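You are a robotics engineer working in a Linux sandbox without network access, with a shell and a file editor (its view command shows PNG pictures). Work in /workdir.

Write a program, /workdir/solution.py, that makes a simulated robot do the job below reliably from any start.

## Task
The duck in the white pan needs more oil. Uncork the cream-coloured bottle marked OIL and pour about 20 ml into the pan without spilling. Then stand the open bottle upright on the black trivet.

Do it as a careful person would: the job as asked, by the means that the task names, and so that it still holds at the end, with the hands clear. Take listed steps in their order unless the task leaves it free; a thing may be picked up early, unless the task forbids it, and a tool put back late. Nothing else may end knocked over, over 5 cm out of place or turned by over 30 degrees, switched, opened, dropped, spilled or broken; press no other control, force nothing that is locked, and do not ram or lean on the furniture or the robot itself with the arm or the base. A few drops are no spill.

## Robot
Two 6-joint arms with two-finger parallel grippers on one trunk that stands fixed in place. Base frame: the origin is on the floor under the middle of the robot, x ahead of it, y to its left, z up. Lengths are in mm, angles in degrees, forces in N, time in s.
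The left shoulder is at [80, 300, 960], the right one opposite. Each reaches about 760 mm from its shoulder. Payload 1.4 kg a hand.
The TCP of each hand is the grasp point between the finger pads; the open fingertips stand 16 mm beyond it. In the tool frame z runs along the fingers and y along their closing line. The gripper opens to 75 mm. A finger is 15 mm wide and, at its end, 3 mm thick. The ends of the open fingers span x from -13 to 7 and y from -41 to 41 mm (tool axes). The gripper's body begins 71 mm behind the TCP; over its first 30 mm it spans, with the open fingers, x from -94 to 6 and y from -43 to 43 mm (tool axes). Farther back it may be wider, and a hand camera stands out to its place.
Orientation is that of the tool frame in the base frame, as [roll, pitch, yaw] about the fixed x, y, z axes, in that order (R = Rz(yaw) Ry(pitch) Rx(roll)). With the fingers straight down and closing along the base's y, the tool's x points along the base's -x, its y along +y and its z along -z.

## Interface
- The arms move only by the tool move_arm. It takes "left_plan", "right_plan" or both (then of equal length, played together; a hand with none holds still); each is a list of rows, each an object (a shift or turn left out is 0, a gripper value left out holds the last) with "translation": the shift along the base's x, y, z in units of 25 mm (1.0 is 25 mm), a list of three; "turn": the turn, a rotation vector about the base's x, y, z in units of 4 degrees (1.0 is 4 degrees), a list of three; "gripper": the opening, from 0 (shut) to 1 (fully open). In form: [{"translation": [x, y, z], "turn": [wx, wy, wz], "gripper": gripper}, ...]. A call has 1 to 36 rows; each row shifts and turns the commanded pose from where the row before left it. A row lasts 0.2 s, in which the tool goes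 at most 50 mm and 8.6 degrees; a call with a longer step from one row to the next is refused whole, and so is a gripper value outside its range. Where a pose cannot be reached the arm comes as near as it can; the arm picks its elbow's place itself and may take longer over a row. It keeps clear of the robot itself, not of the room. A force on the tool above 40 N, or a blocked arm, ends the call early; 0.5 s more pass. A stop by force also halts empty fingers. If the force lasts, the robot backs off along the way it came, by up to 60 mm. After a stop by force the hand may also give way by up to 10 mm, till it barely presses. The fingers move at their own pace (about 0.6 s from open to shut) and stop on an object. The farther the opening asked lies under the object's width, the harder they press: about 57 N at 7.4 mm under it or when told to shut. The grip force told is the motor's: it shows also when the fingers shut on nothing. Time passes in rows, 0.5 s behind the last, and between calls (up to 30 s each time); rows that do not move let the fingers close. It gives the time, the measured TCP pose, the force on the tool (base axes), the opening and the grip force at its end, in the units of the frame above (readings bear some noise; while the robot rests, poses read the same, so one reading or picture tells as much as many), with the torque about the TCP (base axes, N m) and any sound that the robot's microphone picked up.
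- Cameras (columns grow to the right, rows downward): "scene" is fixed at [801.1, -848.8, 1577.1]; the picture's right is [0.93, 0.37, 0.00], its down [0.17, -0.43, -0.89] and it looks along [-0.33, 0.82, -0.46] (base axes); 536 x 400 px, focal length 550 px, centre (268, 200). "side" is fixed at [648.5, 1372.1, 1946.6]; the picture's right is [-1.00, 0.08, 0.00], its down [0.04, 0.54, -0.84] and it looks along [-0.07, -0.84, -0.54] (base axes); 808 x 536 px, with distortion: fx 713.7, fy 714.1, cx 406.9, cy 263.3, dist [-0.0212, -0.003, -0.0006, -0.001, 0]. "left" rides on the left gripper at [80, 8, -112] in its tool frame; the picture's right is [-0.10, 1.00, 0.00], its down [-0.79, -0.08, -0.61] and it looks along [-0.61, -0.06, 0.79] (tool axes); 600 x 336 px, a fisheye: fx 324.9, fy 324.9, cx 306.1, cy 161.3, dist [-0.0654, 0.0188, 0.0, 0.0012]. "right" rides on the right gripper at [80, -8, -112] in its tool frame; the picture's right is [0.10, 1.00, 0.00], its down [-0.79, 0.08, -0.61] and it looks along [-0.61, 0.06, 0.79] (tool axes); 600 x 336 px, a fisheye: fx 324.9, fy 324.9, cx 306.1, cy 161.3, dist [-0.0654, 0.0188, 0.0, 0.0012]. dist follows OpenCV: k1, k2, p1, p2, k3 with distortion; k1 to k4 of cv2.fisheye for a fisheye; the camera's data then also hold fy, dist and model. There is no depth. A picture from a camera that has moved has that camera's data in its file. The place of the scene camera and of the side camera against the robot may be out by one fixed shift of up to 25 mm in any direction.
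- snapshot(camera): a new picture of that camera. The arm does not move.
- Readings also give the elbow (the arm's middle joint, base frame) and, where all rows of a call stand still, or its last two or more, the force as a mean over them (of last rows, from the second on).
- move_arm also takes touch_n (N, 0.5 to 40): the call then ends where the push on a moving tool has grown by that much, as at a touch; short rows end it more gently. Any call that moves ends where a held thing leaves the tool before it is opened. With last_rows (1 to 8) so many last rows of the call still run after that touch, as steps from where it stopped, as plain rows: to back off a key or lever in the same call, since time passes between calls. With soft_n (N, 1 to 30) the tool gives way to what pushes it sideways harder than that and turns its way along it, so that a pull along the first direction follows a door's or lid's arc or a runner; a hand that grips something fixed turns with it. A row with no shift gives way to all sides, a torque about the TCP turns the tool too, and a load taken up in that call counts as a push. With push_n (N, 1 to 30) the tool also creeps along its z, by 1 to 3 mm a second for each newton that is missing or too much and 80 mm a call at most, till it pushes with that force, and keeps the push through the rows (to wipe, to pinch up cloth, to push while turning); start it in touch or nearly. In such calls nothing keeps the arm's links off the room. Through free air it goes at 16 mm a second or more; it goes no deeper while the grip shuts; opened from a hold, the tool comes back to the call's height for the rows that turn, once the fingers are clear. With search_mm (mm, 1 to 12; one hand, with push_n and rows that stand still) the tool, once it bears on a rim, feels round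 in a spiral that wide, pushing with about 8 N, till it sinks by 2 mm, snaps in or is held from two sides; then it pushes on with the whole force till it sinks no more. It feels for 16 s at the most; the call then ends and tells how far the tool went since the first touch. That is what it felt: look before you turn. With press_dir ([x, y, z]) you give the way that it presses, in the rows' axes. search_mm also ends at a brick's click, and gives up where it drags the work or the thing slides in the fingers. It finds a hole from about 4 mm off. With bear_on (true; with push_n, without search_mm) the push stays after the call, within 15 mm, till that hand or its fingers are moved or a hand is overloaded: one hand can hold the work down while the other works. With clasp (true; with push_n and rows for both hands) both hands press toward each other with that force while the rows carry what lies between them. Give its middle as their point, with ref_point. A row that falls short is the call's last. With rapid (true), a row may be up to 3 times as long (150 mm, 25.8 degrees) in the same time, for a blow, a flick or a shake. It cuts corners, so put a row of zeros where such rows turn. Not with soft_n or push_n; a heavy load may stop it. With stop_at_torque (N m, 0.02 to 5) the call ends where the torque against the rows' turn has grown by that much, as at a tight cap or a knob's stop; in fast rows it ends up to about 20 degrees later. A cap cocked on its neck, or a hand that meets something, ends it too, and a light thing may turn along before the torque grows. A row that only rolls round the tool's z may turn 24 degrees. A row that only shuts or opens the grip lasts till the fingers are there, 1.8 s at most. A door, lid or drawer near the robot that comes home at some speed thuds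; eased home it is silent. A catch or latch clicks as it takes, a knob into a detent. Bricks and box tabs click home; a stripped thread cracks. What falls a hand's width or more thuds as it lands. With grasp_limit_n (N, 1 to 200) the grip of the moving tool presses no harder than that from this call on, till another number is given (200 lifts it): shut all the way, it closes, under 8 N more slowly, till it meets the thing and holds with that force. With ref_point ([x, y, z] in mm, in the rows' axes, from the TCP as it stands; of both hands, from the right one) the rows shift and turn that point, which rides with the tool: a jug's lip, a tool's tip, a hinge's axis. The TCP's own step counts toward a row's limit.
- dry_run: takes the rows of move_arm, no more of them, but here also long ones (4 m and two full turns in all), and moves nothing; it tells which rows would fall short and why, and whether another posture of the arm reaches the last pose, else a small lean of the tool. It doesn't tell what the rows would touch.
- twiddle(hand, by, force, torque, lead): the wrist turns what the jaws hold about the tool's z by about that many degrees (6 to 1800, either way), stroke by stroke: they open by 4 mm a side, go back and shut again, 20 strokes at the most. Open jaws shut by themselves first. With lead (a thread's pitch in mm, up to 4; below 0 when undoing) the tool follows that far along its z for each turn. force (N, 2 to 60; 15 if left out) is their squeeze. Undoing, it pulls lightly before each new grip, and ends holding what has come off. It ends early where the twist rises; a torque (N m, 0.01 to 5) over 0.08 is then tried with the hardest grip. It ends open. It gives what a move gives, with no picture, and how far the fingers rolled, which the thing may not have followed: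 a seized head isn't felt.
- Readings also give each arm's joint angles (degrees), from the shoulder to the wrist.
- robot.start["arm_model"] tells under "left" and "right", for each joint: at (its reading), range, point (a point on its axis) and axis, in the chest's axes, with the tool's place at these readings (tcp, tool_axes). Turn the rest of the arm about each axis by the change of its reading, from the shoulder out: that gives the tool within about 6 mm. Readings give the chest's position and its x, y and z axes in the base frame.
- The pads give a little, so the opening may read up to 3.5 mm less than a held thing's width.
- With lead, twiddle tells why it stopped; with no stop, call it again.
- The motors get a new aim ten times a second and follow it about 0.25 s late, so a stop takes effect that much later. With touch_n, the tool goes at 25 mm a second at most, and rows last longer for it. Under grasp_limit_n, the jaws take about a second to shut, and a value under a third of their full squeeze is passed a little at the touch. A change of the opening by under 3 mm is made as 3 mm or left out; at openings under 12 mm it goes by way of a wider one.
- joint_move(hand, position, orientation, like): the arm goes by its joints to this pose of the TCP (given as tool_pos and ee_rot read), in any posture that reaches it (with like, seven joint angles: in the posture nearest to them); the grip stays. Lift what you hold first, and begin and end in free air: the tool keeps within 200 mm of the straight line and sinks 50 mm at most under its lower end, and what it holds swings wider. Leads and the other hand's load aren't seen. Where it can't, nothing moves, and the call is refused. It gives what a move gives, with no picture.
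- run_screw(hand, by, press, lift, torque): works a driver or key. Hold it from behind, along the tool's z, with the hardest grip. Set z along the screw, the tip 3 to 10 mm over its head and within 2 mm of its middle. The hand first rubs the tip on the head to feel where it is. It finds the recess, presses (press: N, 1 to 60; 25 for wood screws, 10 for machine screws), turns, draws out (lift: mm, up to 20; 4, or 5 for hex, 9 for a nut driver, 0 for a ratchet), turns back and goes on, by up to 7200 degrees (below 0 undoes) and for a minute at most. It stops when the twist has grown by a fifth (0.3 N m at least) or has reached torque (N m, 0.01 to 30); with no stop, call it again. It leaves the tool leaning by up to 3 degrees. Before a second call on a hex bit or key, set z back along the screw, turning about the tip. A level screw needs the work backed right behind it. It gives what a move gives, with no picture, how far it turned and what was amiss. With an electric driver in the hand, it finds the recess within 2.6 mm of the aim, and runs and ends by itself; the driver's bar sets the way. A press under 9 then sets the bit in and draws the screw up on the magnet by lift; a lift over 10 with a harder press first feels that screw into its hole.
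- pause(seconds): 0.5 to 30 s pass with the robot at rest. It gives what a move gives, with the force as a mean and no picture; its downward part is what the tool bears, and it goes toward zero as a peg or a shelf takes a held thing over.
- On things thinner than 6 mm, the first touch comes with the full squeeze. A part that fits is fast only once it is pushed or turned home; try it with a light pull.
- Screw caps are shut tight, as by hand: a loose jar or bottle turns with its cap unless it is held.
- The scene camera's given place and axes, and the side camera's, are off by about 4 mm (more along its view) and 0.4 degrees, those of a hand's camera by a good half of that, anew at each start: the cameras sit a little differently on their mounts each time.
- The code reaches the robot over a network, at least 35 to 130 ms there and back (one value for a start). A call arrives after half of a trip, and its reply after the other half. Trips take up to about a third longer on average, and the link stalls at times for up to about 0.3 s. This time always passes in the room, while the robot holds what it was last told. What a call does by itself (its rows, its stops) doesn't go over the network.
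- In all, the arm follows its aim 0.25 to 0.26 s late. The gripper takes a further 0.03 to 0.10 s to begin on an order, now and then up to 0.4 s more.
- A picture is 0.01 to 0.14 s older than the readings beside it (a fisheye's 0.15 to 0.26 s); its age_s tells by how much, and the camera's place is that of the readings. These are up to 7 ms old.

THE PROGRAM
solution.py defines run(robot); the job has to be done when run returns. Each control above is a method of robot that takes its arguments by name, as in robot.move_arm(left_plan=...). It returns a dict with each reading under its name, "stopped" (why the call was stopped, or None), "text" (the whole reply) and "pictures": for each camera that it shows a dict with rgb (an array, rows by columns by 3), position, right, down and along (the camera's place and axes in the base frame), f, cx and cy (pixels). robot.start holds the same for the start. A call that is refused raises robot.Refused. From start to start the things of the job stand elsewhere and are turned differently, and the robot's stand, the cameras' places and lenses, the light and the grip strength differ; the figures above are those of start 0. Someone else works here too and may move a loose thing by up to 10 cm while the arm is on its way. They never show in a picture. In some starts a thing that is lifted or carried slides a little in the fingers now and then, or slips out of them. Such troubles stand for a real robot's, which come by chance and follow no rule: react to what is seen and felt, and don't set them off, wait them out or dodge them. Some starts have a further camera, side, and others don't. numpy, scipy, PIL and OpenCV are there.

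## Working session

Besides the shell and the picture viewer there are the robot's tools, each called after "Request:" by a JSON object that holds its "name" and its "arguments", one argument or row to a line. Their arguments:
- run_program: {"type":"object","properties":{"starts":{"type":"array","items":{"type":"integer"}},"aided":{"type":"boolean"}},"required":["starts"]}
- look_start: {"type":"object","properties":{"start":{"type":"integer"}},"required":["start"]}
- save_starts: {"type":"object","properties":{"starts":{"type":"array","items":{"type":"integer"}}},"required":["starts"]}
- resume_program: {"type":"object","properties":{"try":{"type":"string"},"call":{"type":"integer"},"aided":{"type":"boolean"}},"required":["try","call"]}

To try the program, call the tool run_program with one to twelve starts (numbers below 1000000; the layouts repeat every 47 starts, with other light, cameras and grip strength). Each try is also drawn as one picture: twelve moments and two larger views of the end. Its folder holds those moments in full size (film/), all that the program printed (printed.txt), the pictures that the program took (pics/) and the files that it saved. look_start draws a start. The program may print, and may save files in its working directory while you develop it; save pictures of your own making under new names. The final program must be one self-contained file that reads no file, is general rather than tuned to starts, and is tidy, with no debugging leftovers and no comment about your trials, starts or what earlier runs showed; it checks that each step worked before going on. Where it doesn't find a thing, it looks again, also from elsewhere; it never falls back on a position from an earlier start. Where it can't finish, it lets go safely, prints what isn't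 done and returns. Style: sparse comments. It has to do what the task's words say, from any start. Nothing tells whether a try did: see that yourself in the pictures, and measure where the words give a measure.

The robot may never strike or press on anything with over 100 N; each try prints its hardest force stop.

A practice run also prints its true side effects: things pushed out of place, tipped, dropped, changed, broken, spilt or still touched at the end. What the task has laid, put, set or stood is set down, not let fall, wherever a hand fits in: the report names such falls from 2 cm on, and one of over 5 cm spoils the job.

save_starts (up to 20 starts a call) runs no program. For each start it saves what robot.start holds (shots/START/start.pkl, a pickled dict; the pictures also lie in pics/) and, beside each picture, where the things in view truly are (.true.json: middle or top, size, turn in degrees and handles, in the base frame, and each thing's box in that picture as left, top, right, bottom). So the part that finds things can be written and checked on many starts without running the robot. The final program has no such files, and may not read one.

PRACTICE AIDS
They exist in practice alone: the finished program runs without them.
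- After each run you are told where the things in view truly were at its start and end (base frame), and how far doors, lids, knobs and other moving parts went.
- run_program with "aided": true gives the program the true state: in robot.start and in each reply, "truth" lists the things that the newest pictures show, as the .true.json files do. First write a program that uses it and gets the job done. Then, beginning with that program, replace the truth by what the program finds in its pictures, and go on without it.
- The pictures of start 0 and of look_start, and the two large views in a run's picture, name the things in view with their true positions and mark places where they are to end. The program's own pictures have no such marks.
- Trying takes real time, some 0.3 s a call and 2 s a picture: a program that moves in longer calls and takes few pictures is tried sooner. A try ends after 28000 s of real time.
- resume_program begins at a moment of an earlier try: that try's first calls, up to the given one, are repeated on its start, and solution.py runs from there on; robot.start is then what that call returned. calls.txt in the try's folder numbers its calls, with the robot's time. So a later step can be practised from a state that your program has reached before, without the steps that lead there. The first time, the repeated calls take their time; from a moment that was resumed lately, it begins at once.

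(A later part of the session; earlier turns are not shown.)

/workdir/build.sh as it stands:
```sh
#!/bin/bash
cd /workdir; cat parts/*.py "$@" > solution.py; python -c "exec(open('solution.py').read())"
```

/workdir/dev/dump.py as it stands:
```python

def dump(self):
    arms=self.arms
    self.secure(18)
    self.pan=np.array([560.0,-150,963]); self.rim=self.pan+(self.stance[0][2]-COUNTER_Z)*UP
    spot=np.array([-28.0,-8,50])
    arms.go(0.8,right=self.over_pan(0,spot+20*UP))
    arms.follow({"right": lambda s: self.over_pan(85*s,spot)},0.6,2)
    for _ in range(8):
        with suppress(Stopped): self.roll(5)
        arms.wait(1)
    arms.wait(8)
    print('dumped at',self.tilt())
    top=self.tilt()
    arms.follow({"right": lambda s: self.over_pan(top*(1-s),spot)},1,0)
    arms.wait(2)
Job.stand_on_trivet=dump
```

Request:
{"name": "run_program", "arguments": {
  "starts": [235,236,237,239,242,246,254,257],
  "aided": true
}}

```text
start 235: the program ran to its end; ended at 136 s after 91 calls; force stops 0; side effects: spilled 77 ml or g; oil is still touched; something was spilt; picture: runs/054_start235/film.png
truly, at the start (base frame, mm): oil bottle middle [420.0, -154.0, 976.0], turned 37.0 degrees; shallow casserole pan middle [770.0, -60.0, 934.0], turned -90.0 degrees; trivet top [430.0, 206.0, 918.0], turned -119.0 degrees; trivet middle [430.0, 206.0, 909.0], turned -119.0 degrees; cork stopper middle [420.0, -154.0, 1055.0], turned 37.0 degrees; hob power key middle [624.0, 60.0, 905.0], slid to -0.0 (shut 0.0, open 2.0); top drawer unit drawer middle [640.0, 400.0, 777.0], slid to 0.0 (shut 0.0, open 635.0); slotted turner middle [758.0, 267.0, 916.0], turned -2.0 degrees; steel mixing bowl middle [715.0, 450.0, 950.0], turned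 -90.0 degrees; minus key middle [624.0, 15.0, 905.0], slid to -0.0 (shut 0.0, open 2.0)
truly, at the end (base frame, mm): oil bottle middle [549.0, -218.0, 1097.0], turned 7.0 degrees; shallow casserole pan middle [770.0, -60.0, 934.0], turned -90.0 degrees; trivet top [430.0, 206.0, 918.0], turned -119.0 degrees; cork stopper middle [464.0, 440.0, 913.0], turned -159.0 degrees; right zone key middle [624.0, -200.0, 905.0], slid to -0.0 (shut 0.0, open 2.0); middle zone key middle [624.0, -145.0, 905.0], slid to -0.0 (shut 0.0, open 2.0); trivet middle [430.0, 206.0, 909.0], turned -119.0 degrees; duck piece middle [680.0, -140.0, 921.0], turned -90.0 degrees; duck piece middle [704.0, -158.0, 924.0], turned -90.0 degrees; left zone key middle [624.0, -90.0, 905.0], slid to -0.0 (shut 0.0, open 2.0); duck piece middle [665.0, -86.0, 921.0], turned -90.0 degrees; duck piece middle [720.0, -168.0, 921.0], turned -90.0 degrees; duck piece middle [690.0, -104.0, 923.0], turned -90.0 degrees; duck piece middle [704.0, -120.0, 920.0], turned -90.0 degrees; duck piece middle [728.0, -144.0, 922.0], turned -90.0 degrees; steel mixing bowl middle [715.0, 450.0, 950.0], turned -90.0 degrees
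truly, parts that move: hob power key slides from 0 (shut) to 2 (open) mm: -0 at the start, -0 to -0 on the way, -0 at the end; top drawer unit drawer slides from 0 (shut) to 635 (open) mm: 0 at the start, 0 to 0 on the way, 0 at the end; minus key slides from 0 (shut) to 2 (open) mm: -0 at the start, -0 to -0 on the way, -0 at the end; right zone key slides from 0 (shut) to 2 (open) mm: -0 at the start, -0 to -0 on the way, -0 at the end; middle zone key slides from 0 (shut) to 2 (open) mm: -0 at the start, -0 to -0 on the way, -0 at the end; left zone key slides from 0 (shut) to 2 (open) mm: -0 at the start, -0 to -0 on the way, -0 at the end; plus key slides from 0 (shut) to 2 (open) mm: -0 at the start, -0 to -0 on the way, -0 at the end
dumped at 113.75831663220892

start 236: the program ran to its end; ended at 124 s after 78 calls; force stops 0; side effects: spilled 82 ml or g; oil is still touched; something was spilt; picture: runs/054_start236/film.png
truly, at the start (base frame, mm): oil bottle middle [414.0, -125.0, 976.0], turned -96.0 degrees; shallow casserole pan middle [770.0, -110.0, 934.0], turned -90.0 degrees; trivet top [418.0, 130.0, 918.0], turned 164.0 degrees; trivet middle [418.0, 130.0, 909.0], turned 164.0 degrees; cork stopper middle [414.0, -125.0, 1055.0], turned -96.0 degrees; top drawer unit drawer middle [640.0, 350.0, 777.0], slid to 0.0 (shut 0.0, open 635.0); steel mixing bowl middle [715.0, 400.0, 950.0], turned -90.0 degrees; slotted turner middle [758.0, 217.0, 916.0], turned -2.0 degrees; hob power key middle [624.0, 10.0, 905.0], slid to -0.0 (shut 0.0, open 2.0)
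truly, at the end (base frame, mm): oil bottle middle [554.0, -208.0, 1097.0], turned -84.0 degrees; shallow casserole pan middle [770.0, -110.0, 934.0], turned -90.0 degrees; trivet top [418.0, 130.0, 918.0], turned 164.0 degrees; cork stopper middle [426.0, 335.0, 913.0], turned 96.0 degrees; trivet middle [418.0, 130.0, 909.0], turned 164.0 degrees; middle zone key middle [624.0, -195.0, 905.0], slid to -0.0 (shut 0.0, open 2.0); right zone key middle [624.0, -250.0, 905.0], slid to -0.0 (shut 0.0, open 2.0); left zone key middle [624.0, -140.0, 905.0], slid to -0.0 (shut 0.0, open 2.0); duck piece middle [680.0, -190.0, 921.0], turned -90.0 degrees; duck piece middle [665.0, -136.0, 921.0], turned -90.0 degrees; duck piece middle [704.0, -208.0, 924.0], turned -90.0 degrees; duck piece middle [690.0, -154.0, 923.0], turned -90.0 degrees; duck piece middle [704.0, -170.0, 920.0], turned -90.0 degrees; plus key middle [624.0, -75.0, 905.0], slid to -0.0 (shut 0.0, open 2.0); duck piece middle [685.0, -107.0, 919.0], turned -90.0 degrees; duck piece middle [720.0, -218.0, 921.0], turned -90.0 degrees
truly, parts that move: top drawer unit drawer slides from 0 (shut) to 635 (open) mm: 0 at the start, 0 to 0 on the way, 0 at the end; hob power key slides from 0 (shut) to 2 (open) mm: -0 at the start, -0 to -0 on the way, -0 at the end; middle zone key slides from 0 (shut) to 2 (open) mm: -0 at the start, -0 to -0 on the way, -0 at the end; left zone key slides from 0 (shut) to 2 (open) mm: -0 at the start, -0 to -0 on the way, -0 at the end; right zone key slides from 0 (shut) to 2 (open) mm: -0 at the start, -0 to -0 on the way, -0 at the end; plus key slides from 0 (shut) to 2 (open) mm: -0 at the start, -0 to -0 on the way, -0 at the end; minus key slides from 0 (shut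) to 2 (open) mm: -0 at the start, -0 to -0 on the way, -0 at the end
dumped at 113.54039093077607

start 237: the program ran to its end; ended at 143 s after 103 calls; force stops 1, the hardest at 40 N; side effects: spilled 89 ml or g; oil is still touched; something was spilt; picture: runs/054_start237/film.png
truly, at the start (base frame, mm): oil bottle middle [441.0, -26.0, 976.0], turned 151.0 degrees; shallow casserole pan middle [770.0, -60.0, 934.0], turned -90.0 degrees; trivet top [417.0, 137.0, 918.0], turned 106.0 degrees; trivet middle [417.0, 137.0, 909.0], turned 106.0 degrees; cork stopper middle [441.0, -26.0, 1055.0], turned 151.0 degrees; hob power key middle [624.0, 60.0, 905.0], slid to -0.0 (shut 0.0, open 2.0); top drawer unit drawer middle [640.0, 400.0, 777.0], slid to 0.0 (shut 0.0, open 635.0); slotted turner middle [758.0, 267.0, 916.0], turned -2.0 degrees; minus key middle [624.0, 15.0, 905.0], slid to -0.0 (shut 0.0, open 2.0); steel mixing bowl middle [715.0, 450.0, 950.0], turned -90.0 degrees
truly, at the end (base frame, mm): oil bottle middle [559.0, -212.0, 1087.0], turned 100.0 degrees; shallow casserole pan middle [770.0, -60.0, 934.0], turned -90.0 degrees; trivet top [417.0, 137.0, 918.0], turned 106.0 degrees; cork stopper middle [441.0, 349.0, 913.0], turned -84.0 degrees; right zone key middle [624.0, -200.0, 905.0], slid to -0.0 (shut 0.0, open 2.0); middle zone key middle [624.0, -145.0, 905.0], slid to -0.0 (shut 0.0, open 2.0); trivet middle [417.0, 137.0, 909.0], turned 106.0 degrees; duck piece middle [680.0, -140.0, 921.0], turned -90.0 degrees; duck piece middle [704.0, -158.0, 924.0], turned -90.0 degrees; left zone key middle [624.0, -90.0, 905.0], slid to -0.0 (shut 0.0, open 2.0); duck piece middle [665.0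, -86.0, 921.0], turned -90.0 degrees; duck piece middle [720.0, -168.0, 921.0], turned -90.0 degrees; duck piece middle [690.0, -104.0, 923.0], turned -90.0 degrees; duck piece middle [704.0, -120.0, 920.0], turned -90.0 degrees; duck piece middle [728.0, -144.0, 922.0], turned -90.0 degrees; duck piece middle [685.0, -57.0, 919.0], turned -90.0 degrees
truly, parts that move: hob power key slides from 0 (shut) to 2 (open) mm: -0 at the start, -0 to -0 on the way, -0 at the end; top drawer unit drawer slides from 0 (shut) to 635 (open) mm: 0 at the start, 0 to 0 on the way, 0 at the end; minus key slides from 0 (shut) to 2 (open) mm: -0 at the start, -0 to -0 on the way, -0 at the end; left zone key slides from 0 (shut) to 2 (open) mm: -0 at the start, -0 to -0 on the way, -0 at the end; middle zone key slides from 0 (shut) to 2 (open) mm: -0 at the start, -0 to -0 on the way, -0 at the end; plus key slides from 0 (shut) to 2 (open) mm: -0 at the start, -0 to -0 on the way, -0 at the end; right zone key slides from 0 (shut) to 2 (open) mm: -0 at the start, -0 to -0 on the way, -0 at the end
dumped at 109.59952760889614

start 239: the program ran to its end; ended at 139 s after 88 calls; force stops 0; side effects: spilled 85 ml or g; oil is still touched; something was spilt; picture: runs/054_start239/film.png
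truly, at the start (base frame, mm): oil bottle middle [451.0, -75.0, 976.0], turned 77.0 degrees; shallow casserole pan middle [770.0, 40.0, 934.0], turned -90.0 degrees; trivet top [476.0, 121.0, 918.0], turned 66.0 degrees; trivet middle [476.0, 121.0, 909.0], turned 66.0 degrees; hob power key middle [624.0, 160.0, 905.0], slid to -0.0 (shut 0.0, open 2.0); minus key middle [624.0, 115.0, 905.0], slid to -0.0 (shut 0.0, open 2.0); cork stopper middle [451.0, -75.0, 1055.0], turned 77.0 degrees; plus key middle [624.0, 75.0, 905.0], slid to -0.0 (shut 0.0, open 2.0); duck piece middle [668.0, 104.0, 924.0], turned -90.0 degrees; duck piece middle [698.0, 143.0, 924.0], turned -90.0 degrees; slotted turner middle [758.0, 367.0, 916.0], turned -2.0 degrees; duck piece middle [691.0, 106.0, 920.0], turned -90.0 degrees; left zone key middle [624.0, 10.0, 905.0], slid to -0.0 (shut 0.0, open 2.0)
truly, at the end (base frame, mm): oil bottle middle [560.0, -213.0, 1098.0], turned 96.0 degrees; shallow casserole pan middle [770.0, 40.0, 934.0], turned -90.0 degrees; trivet top [476.0, 121.0, 918.0], turned 66.0 degrees; cork stopper middle [502.0, 332.0, 913.0], turned -88.0 degrees; trivet middle [476.0, 121.0, 909.0], turned 66.0 degrees; right zone key middle [624.0, -100.0, 905.0], slid to -0.0 (shut 0.0, open 2.0); hob power key middle [624.0, 160.0, 905.0], slid to -0.0 (shut 0.0, open 2.0); middle zone key middle [624.0, -45.0, 905.0], slid to -0.0 (shut 0.0, open 2.0); slotted turner middle [758.0, 367.0, 916.0], turned -2.0 degrees; spoon rest middle [743.0, -175.0, 915.0], turned -89.0 degrees; duck piece middle [704.0, -58.0, 924.0], turned -90.0 degrees; minus key middle [624.0, 115.0, 905.0], slid to -0.0 (shut 0.0, open 2.0); duck piece middle [680.0, -40.0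, 921.0], turned -90.0 degrees; duck piece middle [720.0, -68.0, 921.0], turned -90.0 degrees; duck piece middle [728.0, -44.0, 922.0], turned -90.0 degrees; duck piece middle [704.0, -20.0, 920.0], turned -90.0 degrees
truly, parts that move: hob power key slides from 0 (shut) to 2 (open) mm: -0 at the start, -0 to -0 on the way, -0 at the end; minus key slides from 0 (shut) to 2 (open) mm: -0 at the start, -0 to -0 on the way, -0 at the end; plus key slides from 0 (shut) to 2 (open) mm: -0 at the start, -0 to -0 on the way, -0 at the end; left zone key slides from 0 (shut) to 2 (open) mm: -0 at the start, -0 to -0 on the way, -0 at the end; right zone key slides from 0 (shut) to 2 (open) mm: -0 at the start, -0 to -0 on the way, -0 at the end; middle zone key slides from 0 (shut) to 2 (open) mm: -0 at the start, -0 to -0 on the way, -0 at the end; top pan drawer unit pan drawer slides from 0 (shut) to 635 (open) mm: 0 at the start, 0 to 0 on the way, 0 at the end; top drawer unit drawer slides from 0 (shut) to 635 (open) mm: 0 at the start, 0 to 0 on the way, 0 at the end
dumped at 111.4215617568298

start 242: the program ran to its end; ended at 136 s after 90 calls; force stops 0; side effects: spilled 72 ml or g; oil is still touched; something was spilt; picture: runs/054_start242/film.png
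truly, at the start (base frame, mm): oil bottle middle [422.0, -183.0, 976.0], turned 53.0 degrees; shallow casserole pan middle [820.0, -210.0, 934.0], turned -90.0 degrees; trivet top [482.0, 28.0, 918.0], turned -110.0 degrees; cork stopper middle [422.0, -183.0, 1055.0], turned 53.0 degrees; trivet middle [482.0, 28.0, 909.0], turned -110.0 degrees; middle zone key middle [674.0, -295.0, 905.0], slid to -0.0 (shut 0.0, open 2.0); right zone key middle [674.0, -350.0, 905.0], slid to -0.0 (shut 0.0, open 2.0); left zone key middle [674.0, -240.0, 905.0], slid to -0.0 (shut 0.0, open 2.0); plus key middle [674.0, -175.0, 905.0], slid to -0.0 (shut 0.0, open 2.0); top drawer unit drawer middle [690.0, 250.0, 777.0], slid to 0.0 (shut 0.0, open 635.0); minus key middle [674.0, -135.0, 905.0], slid to -0.0 (shut 0.0, open 2.0); duck piece middle [715.0, -236.0, 921.0], turned -90.0 degrees; hob power key middle [674.0, -90.0, 905.0], slid to -0.0 (shut 0.0, open 2.0); duck piece middle [730.0, -290.0, 921.0], turned -90.0 degrees; top pan drawer unit pan drawer middle [689.0, -450.0, 776.0], slid to 0.0 (shut 0.0, open 635.0); duck piece middle [735.0, -207.0, 919.0], turned -90.0 degrees
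truly, at the end (base frame, mm): oil bottle middle [567.0, -216.0, 1092.0], turned 12.0 degrees; shallow casserole pan middle [820.0, -210.0, 934.0], turned -90.0 degrees; trivet top [482.0, 28.0, 918.0], turned -110.0 degrees; cork stopper middle [501.0, 228.0, 913.0], turned 172.0 degrees; trivet middle [482.0, 28.0, 909.0], turned -110.0 degrees; left zone key middle [674.0, -240.0, 905.0], slid to -0.0 (shut 0.0, open 2.0); plus key middle [674.0, -175.0, 905.0], slid to -0.0 (shut 0.0, open 2.0); duck piece middle [715.0, -236.0, 921.0], turned -90.0 degrees; middle zone key middle [674.0, -295.0, 905.0], slid to -0.0 (shut 0.0, open 2.0); minus key middle [674.0, -135.0, 905.0], slid to -0.0 (shut 0.0, open 2.0); duck piece middle [718.0, -146.0, 924.0], turned -90.0 degrees; duck piece middle [735.0, -207.0, 919.0], turned -90.0 degrees; duck piece middle [730.0, -290.0, 921.0], turned -90.0 degrees; duck piece middle [740.0, -254.0, 923.0], turned -90.0 degrees; hob power key middle [674.0, -90.0, 905.0], slid to -0.0 (shut 0.0, open 2.0); right zone key middle [674.0, -350.0, 905.0], slid to -0.0 (shut 0.0, open 2.0)
truly, parts that move: middle zone key slides from 0 (shut) to 2 (open) mm: -0 at the start, -0 to -0 on the way, -0 at the end; right zone key slides from 0 (shut) to 2 (open) mm: -0 at the start, -0 to -0 on the way, -0 at the end; left zone key slides from 0 (shut) to 2 (open) mm: -0 at the start, -0 to -0 on the way, -0 at the end; plus key slides from 0 (shut) to 2 (open) mm: -0 at the start, -0 to -0 on the way, -0 at the end; top drawer unit drawer slides from 0 (shut) to 635 (open) mm: 0 at the start, 0 to 0 on the way, 0 at the end; minus key slides from 0 (shut) to 2 (open) mm: -0 at the start, -0 to -0 on the way, -0 at the end; hob power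 key slides from 0 (shut) to 2 (open) mm: -0 at the start, -0 to -0 on the way, -0 at the end; top pan drawer unit pan drawer slides from 0 (shut) to 635 (open) mm: 0 at the start, 0 to 0 on the way, 0 at the end
dumped at 107.01044563572503

start 246: the program ran to its end; ended at 129 s after 87 calls; force stops 0; side effects: spilled 73 ml or g; oil is still touched; something was spilt; picture: runs/054_start246/film.png
truly, at the start (base frame, mm): oil bottle middle [402.0, -116.0, 976.0], turned -17.0 degrees; shallow casserole pan middle [770.0, -160.0, 934.0], turned -90.0 degrees; trivet top [435.0, 53.0, 918.0], turned 162.0 degrees; trivet middle [435.0, 53.0, 909.0], turned 162.0 degrees; cork stopper middle [402.0, -116.0, 1055.0], turned -17.0 degrees; steel mixing bowl middle [715.0, 350.0, 950.0], turned -90.0 degrees; top drawer unit drawer middle [640.0, 300.0, 777.0], slid to 0.0 (shut 0.0, open 635.0); right zone key middle [624.0, -300.0, 905.0], slid to -0.0 (shut 0.0, open 2.0)
truly, at the end (base frame, mm): oil bottle middle [555.0, -211.0, 1104.0], turned 10.0 degrees; shallow casserole pan middle [770.0, -160.0, 934.0], turned -90.0 degrees; trivet top [435.0, 53.0, 918.0], turned 162.0 degrees; cork stopper middle [462.0, 269.0, 913.0], turned 176.0 degrees; left zone key middle [624.0, -190.0, 905.0], slid to -0.0 (shut 0.0, open 2.0); middle zone key middle [624.0, -245.0, 905.0], slid to -0.0 (shut 0.0, open 2.0); duck piece middle [665.0, -186.0, 921.0], turned -90.0 degrees; duck piece middle [680.0, -240.0, 921.0], turned -90.0 degrees; plus key middle [624.0, -125.0, 905.0], slid to -0.0 (shut 0.0, open 2.0); right zone key middle [624.0, -300.0, 905.0], slid to -0.0 (shut 0.0, open 2.0); trivet middle [435.0, 53.0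, 909.0], turned 162.0 degrees; duck piece middle [690.0, -204.0, 923.0], turned -90.0 degrees; duck piece middle [685.0, -157.0, 919.0], turned -90.0 degrees; duck piece middle [704.0, -258.0, 924.0], turned -90.0 degrees; duck piece middle [704.0, -220.0, 920.0], turned -90.0 degrees; duck piece middle [668.0, -96.0, 924.0], turned -90.0 degrees
truly, parts that move: top drawer unit drawer slides from 0 (shut) to 635 (open) mm: 0 at the start, 0 to 0 on the way, 0 at the end; right zone key slides from 0 (shut) to 2 (open) mm: -0 at the start, -0 to -0 on the way, -0 at the end; left zone key slides from 0 (shut) to 2 (open) mm: -0 at the start, -0 to -0 on the way, -0 at the end; middle zone key slides from 0 (shut) to 2 (open) mm: -0 at the start, -0 to -0 on the way, -0 at the end; plus key slides from 0 (shut) to 2 (open) mm: -0 at the start, -0 to -0 on the way, -0 at the end; minus key slides from 0 (shut) to 2 (open) mm: -0 at the start, -0 to -0 on the way, -0 at the end; hob power key slides from 0 (shut) to 2 (open) mm: -0 at the start, -0 to -0 on the way, -0 at the end
dumped at 111.8624571037249

start 254: the program ran to its end; ended at 122 s after 77 calls; force stops 0; side effects: spilled 95 ml or g; oil is still touched; something was spilt; picture: runs/054_start254/film.png
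truly, at the start (base frame, mm): oil bottle middle [534.0, -78.0, 976.0], turned 120.0 degrees; shallow casserole pan middle [770.0, -10.0, 934.0], turned -90.0 degrees; trivet top [422.0, 168.0, 918.0], turned 48.0 degrees; trivet middle [422.0, 168.0, 909.0], turned 48.0 degrees; hob power key middle [624.0, 110.0, 905.0], slid to -0.0 (shut 0.0, open 2.0); minus key middle [624.0, 65.0, 905.0], slid to -0.0 (shut 0.0, open 2.0); slotted turner middle [758.0, 317.0, 916.0], turned -2.0 degrees; plus key middle [624.0, 25.0, 905.0], slid to -0.0 (shut 0.0, open 2.0); cork stopper middle [534.0, -78.0, 1055.0], turned 120.0 degrees; top drawer unit drawer middle [640.0, 450.0, 777.0], slid to 0.0 (shut 0.0, open 635.0)
truly, at the end (base frame, mm): oil bottle middle [561.0, -213.0, 1102.0], turned 97.0 degrees; shallow casserole pan middle [770.0, -10.0, 934.0], turned -90.0 degrees; trivet top [422.0, 168.0, 918.0], turned 48.0 degrees; cork stopper middle [449.0, 385.0, 913.0], turned -78.0 degrees; right zone key middle [624.0, -150.0, 905.0], slid to -0.0 (shut 0.0, open 2.0); trivet middle [422.0, 168.0, 909.0], turned 48.0 degrees; middle zone key middle [624.0, -95.0, 905.0], slid to -0.0 (shut 0.0, open 2.0); duck piece middle [680.0, -90.0, 921.0], turned -90.0 degrees; duck piece middle [704.0, -108.0, 924.0], turned -90.0 degrees; duck piece middle [720.0, -118.0, 921.0], turned -90.0 degrees; left zone key middle [624.0, -40.0, 905.0], slid to -0.0 (shut 0.0, open 2.0); spoon rest middle [743.0, -225.0, 915.0], turned -89.0 degrees; duck piece middle [704.0, -70.0, 920.0], turned -90.0 degrees; duck piece middle [665.0, -36.0, 921.0], turned -90.0 degrees; duck piece middle [690.0, -54.0, 923.0], turned -90.0 degrees; duck piece middle [728.0, -94.0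, 922.0], turned -90.0 degrees
truly, parts that move: hob power key slides from 0 (shut) to 2 (open) mm: -0 at the start, -0 to -0 on the way, -0 at the end; minus key slides from 0 (shut) to 2 (open) mm: -0 at the start, -0 to -0 on the way, -0 at the end; plus key slides from 0 (shut) to 2 (open) mm: -0 at the start, -0 to -0 on the way, -0 at the end; top drawer unit drawer slides from 0 (shut) to 635 (open) mm: 0 at the start, 0 to 0 on the way, 0 at the end; right zone key slides from 0 (shut) to 2 (open) mm: -0 at the start, -0 to -0 on the way, -0 at the end; middle zone key slides from 0 (shut) to 2 (open) mm: -0 at the start, -0 to -0 on the way, -0 at the end; left zone key slides from 0 (shut) to 2 (open) mm: -0 at the start, -0 to -0 on the way, -0 at the end
dumped at 111.9026028423095

start 257: the program ran to its end; ended at 129 s after 88 calls; force stops 0; side effects: spilled 82 ml or g; oil is still touched; something was spilt; picture: runs/054_start257/film.png
truly, at the start (base frame, mm): oil bottle middle [476.0, -212.0, 976.0], turned -6.0 degrees; shallow casserole pan middle [770.0, -110.0, 934.0], turned -90.0 degrees; trivet top [463.0, 90.0, 918.0], turned 164.0 degrees; trivet middle [463.0, 90.0, 909.0], turned 164.0 degrees; cork stopper middle [476.0, -212.0, 1055.0], turned -6.0 degrees; top drawer unit drawer middle [640.0, 350.0, 777.0], slid to 0.0 (shut 0.0, open 635.0); steel mixing bowl middle [715.0, 400.0, 950.0], turned -90.0 degrees; slotted turner middle [758.0, 217.0, 916.0], turned -2.0 degrees
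truly, at the end (base frame, mm): oil bottle middle [562.0, -220.0, 1099.0], turned 7.0 degrees; shallow casserole pan middle [770.0, -110.0, 934.0], turned -90.0 degrees; trivet top [463.0, 90.0, 918.0], turned 164.0 degrees; cork stopper middle [455.0, 302.0, 913.0], turned -178.0 degrees; middle zone key middle [624.0, -195.0, 905.0], slid to -0.0 (shut 0.0, open 2.0); right zone key middle [624.0, -250.0, 905.0], slid to -0.0 (shut 0.0, open 2.0); duck piece middle [680.0, -190.0, 921.0], turned -90.0 degrees; left zone key middle [624.0, -140.0, 905.0], slid to -0.0 (shut 0.0, open 2.0); duck piece middle [665.0, -136.0, 921.0], turned -90.0 degrees; trivet middle [463.0, 90.0, 909.0], turned 164.0 degrees; duck piece middle [704.0, -208.0, 924.0], turned -90.0 degrees; duck piece middle [690.0, -154.0, 923.0], turned -90.0 degrees; duck piece middle [704.0, -170.0, 920.0], turned -90.0 degrees; duck piece middle [720.0, -218.0, 921.0], turned -90.0 degrees; duck piece middle [685.0, -107.0, 919.0], turned -90.0 degrees; plus key middle [624.0, -75.0, 905.0], slid to -0.0 (shut 0.0, open 2.0)
truly, parts that move: top drawer unit drawer slides from 0 (shut) to 635 (open) mm: 0 at the start, 0 to 0 on the way, 0 at the end; right zone key slides from 0 (shut) to 2 (open) mm: -0 at the start, -0 to -0 on the way, -0 at the end; middle zone key slides from 0 (shut) to 2 (open) mm: -0 at the start, -0 to -0 on the way, -0 at the end; left zone key slides from 0 (shut) to 2 (open) mm: -0 at the start, -0 to -0 on the way, -0 at the end; plus key slides from 0 (shut) to 2 (open) mm: -0 at the start, -0 to -0 on the way, -0 at the end; minus key slides from 0 (shut) to 2 (open) mm: -0 at the start, -0 to -0 on the way, -0 at the end; hob power key slides from 0 (shut)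 to 2 (open) mm: -0 at the start, -0 to -0 on the way, -0 at the end
dumped at 116.98812921896568
```

```bash
cd /workdir && ./build.sh dev/dump.py dev/trace.py
```

```text
(no output)
```

Request:
{"name": "run_program", "arguments": {
  "starts": [235,236,237,239,242,246,254,257],
  "aided": true
}}

```text
start 235: the program ran to its end; ended at 223 s after 334 calls; force stops 0; side effects: spilled 55 ml or g; oil is still touched; something was spilt; picture: runs/055_start235/film.png
truly, at the start (base frame, mm): oil bottle middle [420.0, -154.0, 976.0], turned 37.0 degrees; shallow casserole pan middle [770.0, -60.0, 934.0], turned -90.0 degrees; trivet top [430.0, 206.0, 918.0], turned -119.0 degrees; trivet middle [430.0, 206.0, 909.0], turned -119.0 degrees; cork stopper middle [420.0, -154.0, 1055.0], turned 37.0 degrees; hob power key middle [624.0, 60.0, 905.0], slid to -0.0 (shut 0.0, open 2.0); top drawer unit drawer middle [640.0, 400.0, 777.0], slid to 0.0 (shut 0.0, open 635.0); slotted turner middle [758.0, 267.0, 916.0], turned -2.0 degrees; steel mixing bowl middle [715.0, 450.0, 950.0], turned -90.0 degrees; minus key middle [624.0, 15.0, 905.0], slid to -0.0 (shut 0.0, open 2.0)
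truly, at the end (base frame, mm): oil bottle middle [550.0, -215.0, 1098.0], turned 8.0 degrees; shallow casserole pan middle [770.0, -60.0, 934.0], turned -90.0 degrees; trivet top [430.0, 206.0, 918.0], turned -119.0 degrees; right zone key middle [624.0, -200.0, 905.0], slid to -0.0 (shut 0.0, open 2.0); middle zone key middle [624.0, -145.0, 905.0], slid to -0.0 (shut 0.0, open 2.0); duck piece middle [680.0, -140.0, 921.0], turned -90.0 degrees; trivet middle [430.0, 206.0, 909.0], turned -119.0 degrees; left zone key middle [624.0, -90.0, 905.0], slid to -0.0 (shut 0.0, open 2.0); duck piece middle [704.0, -158.0, 924.0], turned -90.0 degrees; duck piece middle [665.0, -86.0, 921.0], turned -90.0 degrees; duck piece middle [690.0, -104.0, 923.0], turned -90.0 degrees; duck piece middle [720.0, -168.0, 921.0], turned -90.0 degrees; duck piece middle [704.0, -120.0, 920.0], turned -90.0 degrees; duck piece middle [728.0, -144.0, 922.0], turned -90.0 degrees; duck piece middle [685.0, -57.0, 919.0], turned -90.0 degrees; plus key middle [624.0, -25.0, 905.0], slid to -0.0 (shut 0.0, open 2.0)
truly, parts that move: hob power key slides from 0 (shut) to 2 (open) mm: -0 at the start, -0 to -0 on the way, -0 at the end; top drawer unit drawer slides from 0 (shut) to 635 (open) mm: 0 at the start, 0 to 0 on the way, 0 at the end; minus key slides from 0 (shut) to 2 (open) mm: -0 at the start, -0 to -0 on the way, -0 at the end; right zone key slides from 0 (shut) to 2 (open) mm: -0 at the start, -0 to -0 on the way, -0 at the end; middle zone key slides from 0 (shut) to 2 (open) mm: -0 at the start, -0 to -0 on the way, -0 at the end; left zone key slides from 0 (shut) to 2 (open) mm: -0 at the start, -0 to -0 on the way, -0 at the end; plus key slides from 0 (shut) to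 2 (open) mm: -0 at the start, -0 to -0 on the way, -0 at the end
dumped at 111.18488649350269

start 236: the program ran to its end; ended at 221 s after 291 calls; force stops 0; side effects: spilled 61 ml or g; oil is still touched; something was spilt; picture: runs/055_start236/film.png
truly, at the start (base frame, mm): oil bottle middle [414.0, -125.0, 976.0], turned -96.0 degrees; shallow casserole pan middle [770.0, -110.0, 934.0], turned -90.0 degrees; trivet top [418.0, 130.0, 918.0], turned 164.0 degrees; trivet middle [418.0, 130.0, 909.0], turned 164.0 degrees; cork stopper middle [414.0, -125.0, 1055.0], turned -96.0 degrees; top drawer unit drawer middle [640.0, 350.0, 777.0], slid to 0.0 (shut 0.0, open 635.0); steel mixing bowl middle [715.0, 400.0, 950.0], turned -90.0 degrees; slotted turner middle [758.0, 217.0, 916.0], turned -2.0 degrees; hob power key middle [624.0, 10.0, 905.0], slid to -0.0 (shut 0.0, open 2.0)
truly, at the end (base frame, mm): oil bottle middle [554.0, -213.0, 1107.0], turned -84.0 degrees; shallow casserole pan middle [770.0, -110.0, 934.0], turned -90.0 degrees; trivet top [418.0, 130.0, 918.0], turned 164.0 degrees; middle zone key middle [624.0, -195.0, 905.0], slid to -0.0 (shut 0.0, open 2.0); right zone key middle [624.0, -250.0, 905.0], slid to -0.0 (shut 0.0, open 2.0); left zone key middle [624.0, -140.0, 905.0], slid to -0.0 (shut 0.0, open 2.0); duck piece middle [680.0, -190.0, 921.0], turned -90.0 degrees; duck piece middle [665.0, -136.0, 921.0], turned -90.0 degrees; duck piece middle [704.0, -208.0, 924.0], turned -90.0 degrees; duck piece middle [689.0, -154.0, 923.0], turned -90.0 degrees; duck piece middle [704.0, -170.0, 920.0], turned -90.0 degrees; plus key middle [624.0, -75.0, 905.0], slid to -0.0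 (shut 0.0, open 2.0); duck piece middle [685.0, -107.0, 919.0], turned -90.0 degrees; duck piece middle [720.0, -218.0, 921.0], turned -90.0 degrees; duck piece middle [728.0, -194.0, 922.0], turned -90.0 degrees; duck piece middle [709.0, -123.0, 918.0], turned -90.0 degrees
truly, parts that move: top drawer unit drawer slides from 0 (shut) to 635 (open) mm: 0 at the start, 0 to 0 on the way, 0 at the end; hob power key slides from 0 (shut) to 2 (open) mm: -0 at the start, -0 to -0 on the way, -0 at the end; middle zone key slides from 0 (shut) to 2 (open) mm: -0 at the start, -0 to -0 on the way, -0 at the end; left zone key slides from 0 (shut) to 2 (open) mm: -0 at the start, -0 to -0 on the way, -0 at the end; right zone key slides from 0 (shut) to 2 (open) mm: -0 at the start, -0 to -0 on the way, -0 at the end; plus key slides from 0 (shut) to 2 (open) mm: -0 at the start, -0 to -0 on the way, -0 at the end; minus key slides from 0 (shut) to 2 (open) mm: -0 at the start, -0 to -0 on the way, -0 at the end
dumped at 111.46307373850925

start 237: the program ran to its end; ended at 193 s after 290 calls; force stops 0; side effects: spilled 69 ml or g; oil is still touched; something was spilt; picture: runs/055_start237/film.png
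truly, at the start (base frame, mm): oil bottle middle [441.0, -26.0, 976.0], turned 151.0 degrees; shallow casserole pan middle [770.0, -60.0, 934.0], turned -90.0 degrees; trivet top [417.0, 137.0, 918.0], turned 106.0 degrees; trivet middle [417.0, 137.0, 909.0], turned 106.0 degrees; cork stopper middle [441.0, -26.0, 1055.0], turned 151.0 degrees; hob power key middle [624.0, 60.0, 905.0], slid to -0.0 (shut 0.0, open 2.0); top drawer unit drawer middle [640.0, 400.0, 777.0], slid to 0.0 (shut 0.0, open 635.0); slotted turner middle [758.0, 267.0, 916.0], turned -2.0 degrees; minus key middle [624.0, 15.0, 905.0], slid to -0.0 (shut 0.0, open 2.0); steel mixing bowl middle [715.0, 450.0, 950.0], turned -90.0 degrees
truly, at the end (base frame, mm): oil bottle middle [556.0, -212.0, 1107.0], turned 99.0 degrees; shallow casserole pan middle [770.0, -60.0, 934.0], turned -90.0 degrees; trivet top [417.0, 137.0, 918.0], turned 106.0 degrees; right zone key middle [624.0, -200.0, 905.0], slid to -0.0 (shut 0.0, open 2.0); middle zone key middle [624.0, -145.0, 905.0], slid to -0.0 (shut 0.0, open 2.0); duck piece middle [680.0, -140.0, 921.0], turned -90.0 degrees; duck piece middle [704.0, -158.0, 924.0], turned -90.0 degrees; left zone key middle [624.0, -90.0, 905.0], slid to -0.0 (shut 0.0, open 2.0); duck piece middle [665.0, -86.0, 921.0], turned -90.0 degrees; duck piece middle [690.0, -104.0, 923.0], turned -90.0 degrees; duck piece middle [720.0, -168.0, 921.0], turned -90.0 degrees; duck piece middle [704.0, -120.0, 920.0], turned -90.0 degrees; trivet middle [417.0, 137.0, 909.0], turned 106.0 degrees; duck piece middle [728.0, -144.0, 922.0], turned -90.0 degrees; duck piece middle [685.0, -57.0, 919.0], turned -90.0 degrees; duck piece middle [709.0, -73.0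, 918.0], turned -90.0 degrees
truly, parts that move: hob power key slides from 0 (shut) to 2 (open) mm: -0 at the start, -0 to -0 on the way, -0 at the end; top drawer unit drawer slides from 0 (shut) to 635 (open) mm: 0 at the start, 0 to 0 on the way, 0 at the end; minus key slides from 0 (shut) to 2 (open) mm: -0 at the start, -0 to -0 on the way, -0 at the end; left zone key slides from 0 (shut) to 2 (open) mm: -0 at the start, -0 to -0 on the way, -0 at the end; middle zone key slides from 0 (shut) to 2 (open) mm: -0 at the start, -0 to -0 on the way, -0 at the end; plus key slides from 0 (shut) to 2 (open) mm: -0 at the start, -0 to -0 on the way, -0 at the end; right zone key slides from 0 (shut) to 2 (open) mm: -0 at the start, -0 to -0 on the way, -0 at the end
dumped at 108.45564436197448

start 239: the program ran to its end; ended at 231 s after 293 calls; force stops 0; side effects: spilled 61 ml or g; oil is still touched; something was spilt; picture: runs/055_start239/film.png
truly, at the start (base frame, mm): oil bottle middle [451.0, -75.0, 976.0], turned 77.0 degrees; shallow casserole pan middle [770.0, 40.0, 934.0], turned -90.0 degrees; trivet top [476.0, 121.0, 918.0], turned 66.0 degrees; trivet middle [476.0, 121.0, 909.0], turned 66.0 degrees; hob power key middle [624.0, 160.0, 905.0], slid to -0.0 (shut 0.0, open 2.0); minus key middle [624.0, 115.0, 905.0], slid to -0.0 (shut 0.0, open 2.0); cork stopper middle [451.0, -75.0, 1055.0], turned 77.0 degrees; plus key middle [624.0, 75.0, 905.0], slid to -0.0 (shut 0.0, open 2.0); duck piece middle [668.0, 104.0, 924.0], turned -90.0 degrees; duck piece middle [698.0, 143.0, 924.0], turned -90.0 degrees; slotted turner middle [758.0, 367.0, 916.0], turned -2.0 degrees; duck piece middle [691.0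, 106.0, 920.0], turned -90.0 degrees; left zone key middle [624.0, 10.0, 905.0], slid to -0.0 (shut 0.0, open 2.0)
truly, at the end (base frame, mm): oil bottle middle [555.0, -220.0, 1110.0], turned 95.0 degrees; shallow casserole pan middle [770.0, 40.0, 934.0], turned -90.0 degrees; trivet top [476.0, 121.0, 918.0], turned 66.0 degrees; right zone key middle [624.0, -100.0, 905.0], slid to -0.0 (shut 0.0, open 2.0); middle zone key middle [624.0, -45.0, 905.0], slid to -0.0 (shut 0.0, open 2.0); trivet middle [476.0, 121.0, 909.0], turned 66.0 degrees; spoon rest middle [743.0, -175.0, 915.0], turned -89.0 degrees; duck piece middle [704.0, -58.0, 924.0], turned -90.0 degrees; duck piece middle [680.0, -40.0, 921.0], turned -90.0 degrees; cork stopper middle [502.0, 333.0, 913.0], turned -88.0 degrees; duck piece middle [720.0, -68.0, 921.0], turned -90.0 degrees; duck piece middle [728.0, -44.0, 922.0], turned -90.0 degrees; duck piece middle [704.0, -20.0, 920.0], turned -90.0 degrees; left zone key middle [624.0, 10.0, 905.0], slid to -0.0 (shut 0.0, open 2.0); duck piece middle [690.0, -4.0, 923.0], turned -90.0 degrees; duck piece middle [665.0, 14.0, 921.0], turned -90.0 degrees
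truly, parts that move: hob power key slides from 0 (shut) to 2 (open) mm: -0 at the start, -0 to -0 on the way, -0 at the end; minus key slides from 0 (shut) to 2 (open) mm: -0 at the start, -0 to -0 on the way, -0 at the end; plus key slides from 0 (shut) to 2 (open) mm: -0 at the start, -0 to -0 on the way, -0 at the end; left zone key slides from 0 (shut) to 2 (open) mm: -0 at the start, -0 to -0 on the way, -0 at the end; right zone key slides from 0 (shut) to 2 (open) mm: -0 at the start, -0 to -0 on the way, -0 at the end; middle zone key slides from 0 (shut) to 2 (open) mm: -0 at the start, -0 to -0 on the way, -0 at the end; top pan drawer unit pan drawer slides from 0 (shut) to 635 (open) mm: 0 at the start, 0 to 0 on the way, 0 at the end; top drawer unit drawer slides from 0 (shut) to 635 (open) mm: 0 at the start, 0 to 0 on the way, 0 at the end
dumped at 111.53093670342925

start 242: the program ran to its end; ended at 235 s after 310 calls; force stops 0; side effects: spilled 48 ml or g; oil is still touched; something was spilt; picture: runs/055_start242/film.png
truly, at the start (base frame, mm): oil bottle middle [422.0, -183.0, 976.0], turned 53.0 degrees; shallow casserole pan middle [820.0, -210.0, 934.0], turned -90.0 degrees; trivet top [482.0, 28.0, 918.0], turned -110.0 degrees; cork stopper middle [422.0, -183.0, 1055.0], turned 53.0 degrees; trivet middle [482.0, 28.0, 909.0], turned -110.0 degrees; middle zone key middle [674.0, -295.0, 905.0], slid to -0.0 (shut 0.0, open 2.0); right zone key middle [674.0, -350.0, 905.0], slid to -0.0 (shut 0.0, open 2.0); left zone key middle [674.0, -240.0, 905.0], slid to -0.0 (shut 0.0, open 2.0); plus key middle [674.0, -175.0, 905.0], slid to -0.0 (shut 0.0, open 2.0); top drawer unit drawer middle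 [690.0, 250.0, 777.0], slid to 0.0 (shut 0.0, open 635.0); minus key middle [674.0, -135.0, 905.0], slid to -0.0 (shut 0.0, open 2.0); duck piece middle [715.0, -236.0, 921.0], turned -90.0 degrees; hob power key middle [674.0, -90.0, 905.0], slid to -0.0 (shut 0.0, open 2.0); duck piece middle [730.0, -290.0, 921.0], turned -90.0 degrees; top pan drawer unit pan drawer middle [689.0, -450.0, 776.0], slid to 0.0 (shut 0.0, open 635.0); duck piece middle [735.0, -207.0, 919.0], turned -90.0 degrees
truly, at the end (base frame, mm): oil bottle middle [558.0, -222.0, 1101.0], turned 8.0 degrees; shallow casserole pan middle [820.0, -210.0, 934.0], turned -90.0 degrees; trivet top [482.0, 28.0, 918.0], turned -110.0 degrees; left zone key middle [674.0, -240.0, 905.0], slid to -0.0 (shut 0.0, open 2.0); plus key middle [674.0, -175.0, 905.0], slid to -0.0 (shut 0.0, open 2.0); middle zone key middle [674.0, -295.0, 905.0], slid to -0.0 (shut 0.0, open 2.0); duck piece middle [715.0, -236.0, 921.0], turned -90.0 degrees; minus key middle [674.0, -135.0, 905.0], slid to -0.0 (shut 0.0, open 2.0); duck piece middle [718.0, -146.0, 924.0], turned -90.0 degrees; duck piece middle [735.0, -207.0, 919.0], turned -90.0 degrees; duck piece middle [730.0, -290.0, 921.0], turned -90.0 degrees; duck piece middle [740.0, -254.0, 923.0], turned -90.0 degrees; right zone key middle [674.0, -350.0, 905.0], slid to -0.0 (shut 0.0, open 2.0); hob power key middle [674.0, -90.0, 905.0], slid to -0.0 (shut 0.0, open 2.0); duck piece middle [741.0, -144.0, 920.0], turned -90.0 degrees; cork stopper middle [501.0, 225.0, 913.0], turned 169.0 degrees
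truly, parts that move: middle zone key slides from 0 (shut) to 2 (open) mm: -0 at the start, -0 to -0 on the way, -0 at the end; right zone key slides from 0 (shut) to 2 (open) mm: -0 at the start, -0 to -0 on the way, -0 at the end; left zone key slides from 0 (shut) to 2 (open) mm: -0 at the start, -0 to -0 on the way, -0 at the end; plus key slides from 0 (shut) to 2 (open) mm: -0 at the start, -0 to -0 on the way, -0 at the end; top drawer unit drawer slides from 0 (shut) to 635 (open) mm: 0 at the start, 0 to 0 on the way, 0 at the end; minus key slides from 0 (shut) to 2 (open) mm: -0 at the start, -0 to -0 on the way, -0 at the end; hob power key slides from 0 (shut) to 2 (open) mm: -0 at the start, -0 to -0 on the way, -0 at the end; top pan drawer unit pan drawer slides from 0 (shut) to 635 (open) mm: 0 at the start, 0 to 0 on the way, 0 at the end
dumped at 107.1519034643275

start 246: the program ran to its end; ended at 231 s after 329 calls; force stops 0; side effects: spilled 51 ml or g; oil is still touched; something was spilt; picture: runs/055_start246/film.png
truly, at the start (base frame, mm): oil bottle middle [402.0, -116.0, 976.0], turned -17.0 degrees; shallow casserole pan middle [770.0, -160.0, 934.0], turned -90.0 degrees; trivet top [435.0, 53.0, 918.0], turned 162.0 degrees; trivet middle [435.0, 53.0, 909.0], turned 162.0 degrees; cork stopper middle [402.0, -116.0, 1055.0], turned -17.0 degrees; steel mixing bowl middle [715.0, 350.0, 950.0], turned -90.0 degrees; top drawer unit drawer middle [640.0, 300.0, 777.0], slid to 0.0 (shut 0.0, open 635.0); right zone key middle [624.0, -300.0, 905.0], slid to -0.0 (shut 0.0, open 2.0)
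truly, at the end (base frame, mm): oil bottle middle [548.0, -219.0, 1110.0], turned 8.0 degrees; shallow casserole pan middle [770.0, -160.0, 934.0], turned -90.0 degrees; trivet top [435.0, 53.0, 918.0], turned 162.0 degrees; middle zone key middle [624.0, -245.0, 905.0], slid to -0.0 (shut 0.0, open 2.0); left zone key middle [624.0, -190.0, 905.0], slid to -0.0 (shut 0.0, open 2.0); duck piece middle [665.0, -186.0, 921.0], turned -90.0 degrees; duck piece middle [680.0, -240.0, 921.0], turned -90.0 degrees; right zone key middle [624.0, -300.0, 905.0], slid to -0.0 (shut 0.0, open 2.0); plus key middle [624.0, -125.0, 905.0], slid to -0.0 (shut 0.0, open 2.0); duck piece middle [689.0, -204.0, 923.0], turned -91.0 degrees; duck piece middle [685.0, -157.0, 919.0], turned -90.0 degrees; duck piece middle [704.0, -258.0, 924.0], turned -90.0 degrees; duck piece middle [704.0, -220.0, 920.0], turned -89.0 degrees; duck piece middle [668.0, -96.0, 924.0], turned -90.0 degrees; duck piece middle [709.0, -174.0, 918.0], turned -90.0 degrees; minus key middle [624.0, -85.0, 905.0], slid to -0.0 (shut 0.0, open 2.0)
truly, parts that move: top drawer unit drawer slides from 0 (shut) to 635 (open) mm: 0 at the start, 0 to 0 on the way, 0 at the end; right zone key slides from 0 (shut) to 2 (open) mm: -0 at the start, -0 to -0 on the way, -0 at the end; left zone key slides from 0 (shut) to 2 (open) mm: -0 at the start, -0 to -0 on the way, -0 at the end; middle zone key slides from 0 (shut) to 2 (open) mm: -0 at the start, -0 to -0 on the way, -0 at the end; plus key slides from 0 (shut) to 2 (open) mm: -0 at the start, -0 to -0 on the way, -0 at the end; minus key slides from 0 (shut) to 2 (open) mm: -0 at the start, -0 to -0 on the way, -0 at the end; hob power key slides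 from 0 (shut) to 2 (open) mm: -0 at the start, -0 to -0 on the way, -0 at the end
dumped at 111.90237173670462

start 254: the program ran to its end; ended at 201 s after 253 calls; force stops 0; side effects: spilled 76 ml or g; oil is still touched; something was spilt; picture: runs/055_start254/film.png
truly, at the start (base frame, mm): oil bottle middle [534.0, -78.0, 976.0], turned 120.0 degrees; shallow casserole pan middle [770.0, -10.0, 934.0], turned -90.0 degrees; trivet top [422.0, 168.0, 918.0], turned 48.0 degrees; trivet middle [422.0, 168.0, 909.0], turned 48.0 degrees; hob power key middle [624.0, 110.0, 905.0], slid to -0.0 (shut 0.0, open 2.0); minus key middle [624.0, 65.0, 905.0], slid to -0.0 (shut 0.0, open 2.0); slotted turner middle [758.0, 317.0, 916.0], turned -2.0 degrees; plus key middle [624.0, 25.0, 905.0], slid to -0.0 (shut 0.0, open 2.0); cork stopper middle [534.0, -78.0, 1055.0], turned 120.0 degrees; top drawer unit drawer middle [640.0, 450.0, 777.0], slid to 0.0 (shut 0.0, open 635.0)
truly, at the end (base frame, mm): oil bottle middle [561.0, -211.0, 1110.0], turned 97.0 degrees; shallow casserole pan middle [770.0, -10.0, 934.0], turned -90.0 degrees; trivet top [422.0, 168.0, 918.0], turned 48.0 degrees; right zone key middle [624.0, -150.0, 905.0], slid to -0.0 (shut 0.0, open 2.0); middle zone key middle [624.0, -95.0, 905.0], slid to -0.0 (shut 0.0, open 2.0); duck piece middle [680.0, -90.0, 921.0], turned -90.0 degrees; duck piece middle [704.0, -108.0, 924.0], turned -90.0 degrees; trivet middle [422.0, 168.0, 909.0], turned 48.0 degrees; duck piece middle [720.0, -118.0, 921.0], turned -90.0 degrees; left zone key middle [624.0, -40.0, 905.0], slid to -0.0 (shut 0.0, open 2.0); duck piece middle [704.0, -70.0, 920.0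], turned -90.0 degrees; duck piece middle [665.0, -36.0, 921.0], turned -90.0 degrees; duck piece middle [690.0, -54.0, 923.0], turned -90.0 degrees; spoon rest middle [743.0, -225.0, 915.0], turned -89.0 degrees; duck piece middle [728.0, -94.0, 922.0], turned -90.0 degrees; cork stopper middle [461.0, 385.0, 913.0], turned -75.0 degrees
truly, parts that move: hob power key slides from 0 (shut) to 2 (open) mm: -0 at the start, -0 to -0 on the way, -0 at the end; minus key slides from 0 (shut) to 2 (open) mm: -0 at the start, -0 to -0 on the way, -0 at the end; plus key slides from 0 (shut) to 2 (open) mm: -0 at the start, -0 to -0 on the way, -0 at the end; top drawer unit drawer slides from 0 (shut) to 635 (open) mm: 0 at the start, 0 to 0 on the way, 0 at the end; right zone key slides from 0 (shut) to 2 (open) mm: -0 at the start, -0 to -0 on the way, -0 at the end; middle zone key slides from 0 (shut) to 2 (open) mm: -0 at the start, -0 to -0 on the way, -0 at the end; left zone key slides from 0 (shut) to 2 (open) mm: -0 at the start, -0 to -0 on the way, -0 at the end
dumped at 108.74598509222959

start 257: the program ran to its end; ended at 228 s after 329 calls; force stops 0; side effects: spilled 61 ml or g; oil is still touched; something was spilt; picture: runs/055_start257/film.png
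truly, at the start (base frame, mm): oil bottle middle [476.0, -212.0, 976.0], turned -6.0 degrees; shallow casserole pan middle [770.0, -110.0, 934.0], turned -90.0 degrees; trivet top [463.0, 90.0, 918.0], turned 164.0 degrees; trivet middle [463.0, 90.0, 909.0], turned 164.0 degrees; cork stopper middle [476.0, -212.0, 1055.0], turned -6.0 degrees; top drawer unit drawer middle [640.0, 350.0, 777.0], slid to 0.0 (shut 0.0, open 635.0); steel mixing bowl middle [715.0, 400.0, 950.0], turned -90.0 degrees; slotted turner middle [758.0, 217.0, 916.0], turned -2.0 degrees
truly, at the end (base frame, mm): oil bottle middle [559.0, -221.0, 1106.0], turned 8.0 degrees; shallow casserole pan middle [770.0, -110.0, 934.0], turned -90.0 degrees; trivet top [463.0, 90.0, 918.0], turned 164.0 degrees; middle zone key middle [624.0, -195.0, 905.0], slid to -0.0 (shut 0.0, open 2.0); right zone key middle [624.0, -250.0, 905.0], slid to -0.0 (shut 0.0, open 2.0); duck piece middle [680.0, -190.0, 921.0], turned -90.0 degrees; left zone key middle [624.0, -140.0, 905.0], slid to -0.0 (shut 0.0, open 2.0); duck piece middle [665.0, -136.0, 921.0], turned -90.0 degrees; duck piece middle [704.0, -208.0, 924.0], turned -90.0 degrees; duck piece middle [690.0, -154.0, 923.0], turned -90.0 degrees; duck piece middle [704.0, -170.0, 920.0], turned -90.0 degrees; duck piece middle [720.0, -218.0, 921.0], turned -90.0 degrees; duck piece middle [685.0, -107.0, 919.0], turned -90.0 degrees; plus key middle [624.0, -75.0, 905.0], slid to -0.0 (shut 0.0, open 2.0); duck piece middle [728.0, -194.0, 922.0], turned -90.0 degrees; duck piece middle [709.0, -123.0, 918.0], turned -90.0 degrees
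truly, parts that move: top drawer unit drawer slides from 0 (shut) to 635 (open) mm: 0 at the start, 0 to 0 on the way, 0 at the end; right zone key slides from 0 (shut) to 2 (open) mm: -0 at the start, -0 to -0 on the way, -0 at the end; middle zone key slides from 0 (shut) to 2 (open) mm: -0 at the start, -0 to -0 on the way, -0 at the end; left zone key slides from 0 (shut) to 2 (open) mm: -0 at the start, -0 to -0 on the way, -0 at the end; plus key slides from 0 (shut) to 2 (open) mm: -0 at the start, -0 to -0 on the way, -0 at the end; minus key slides from 0 (shut) to 2 (open) mm: -0 at the start, -0 to -0 on the way, -0 at the end; hob power key slides from 0 (shut) to 2 (open) mm: -0 at the start, -0 to -0 on the way, -0 at the end
dumped at 115.73397500089989
```

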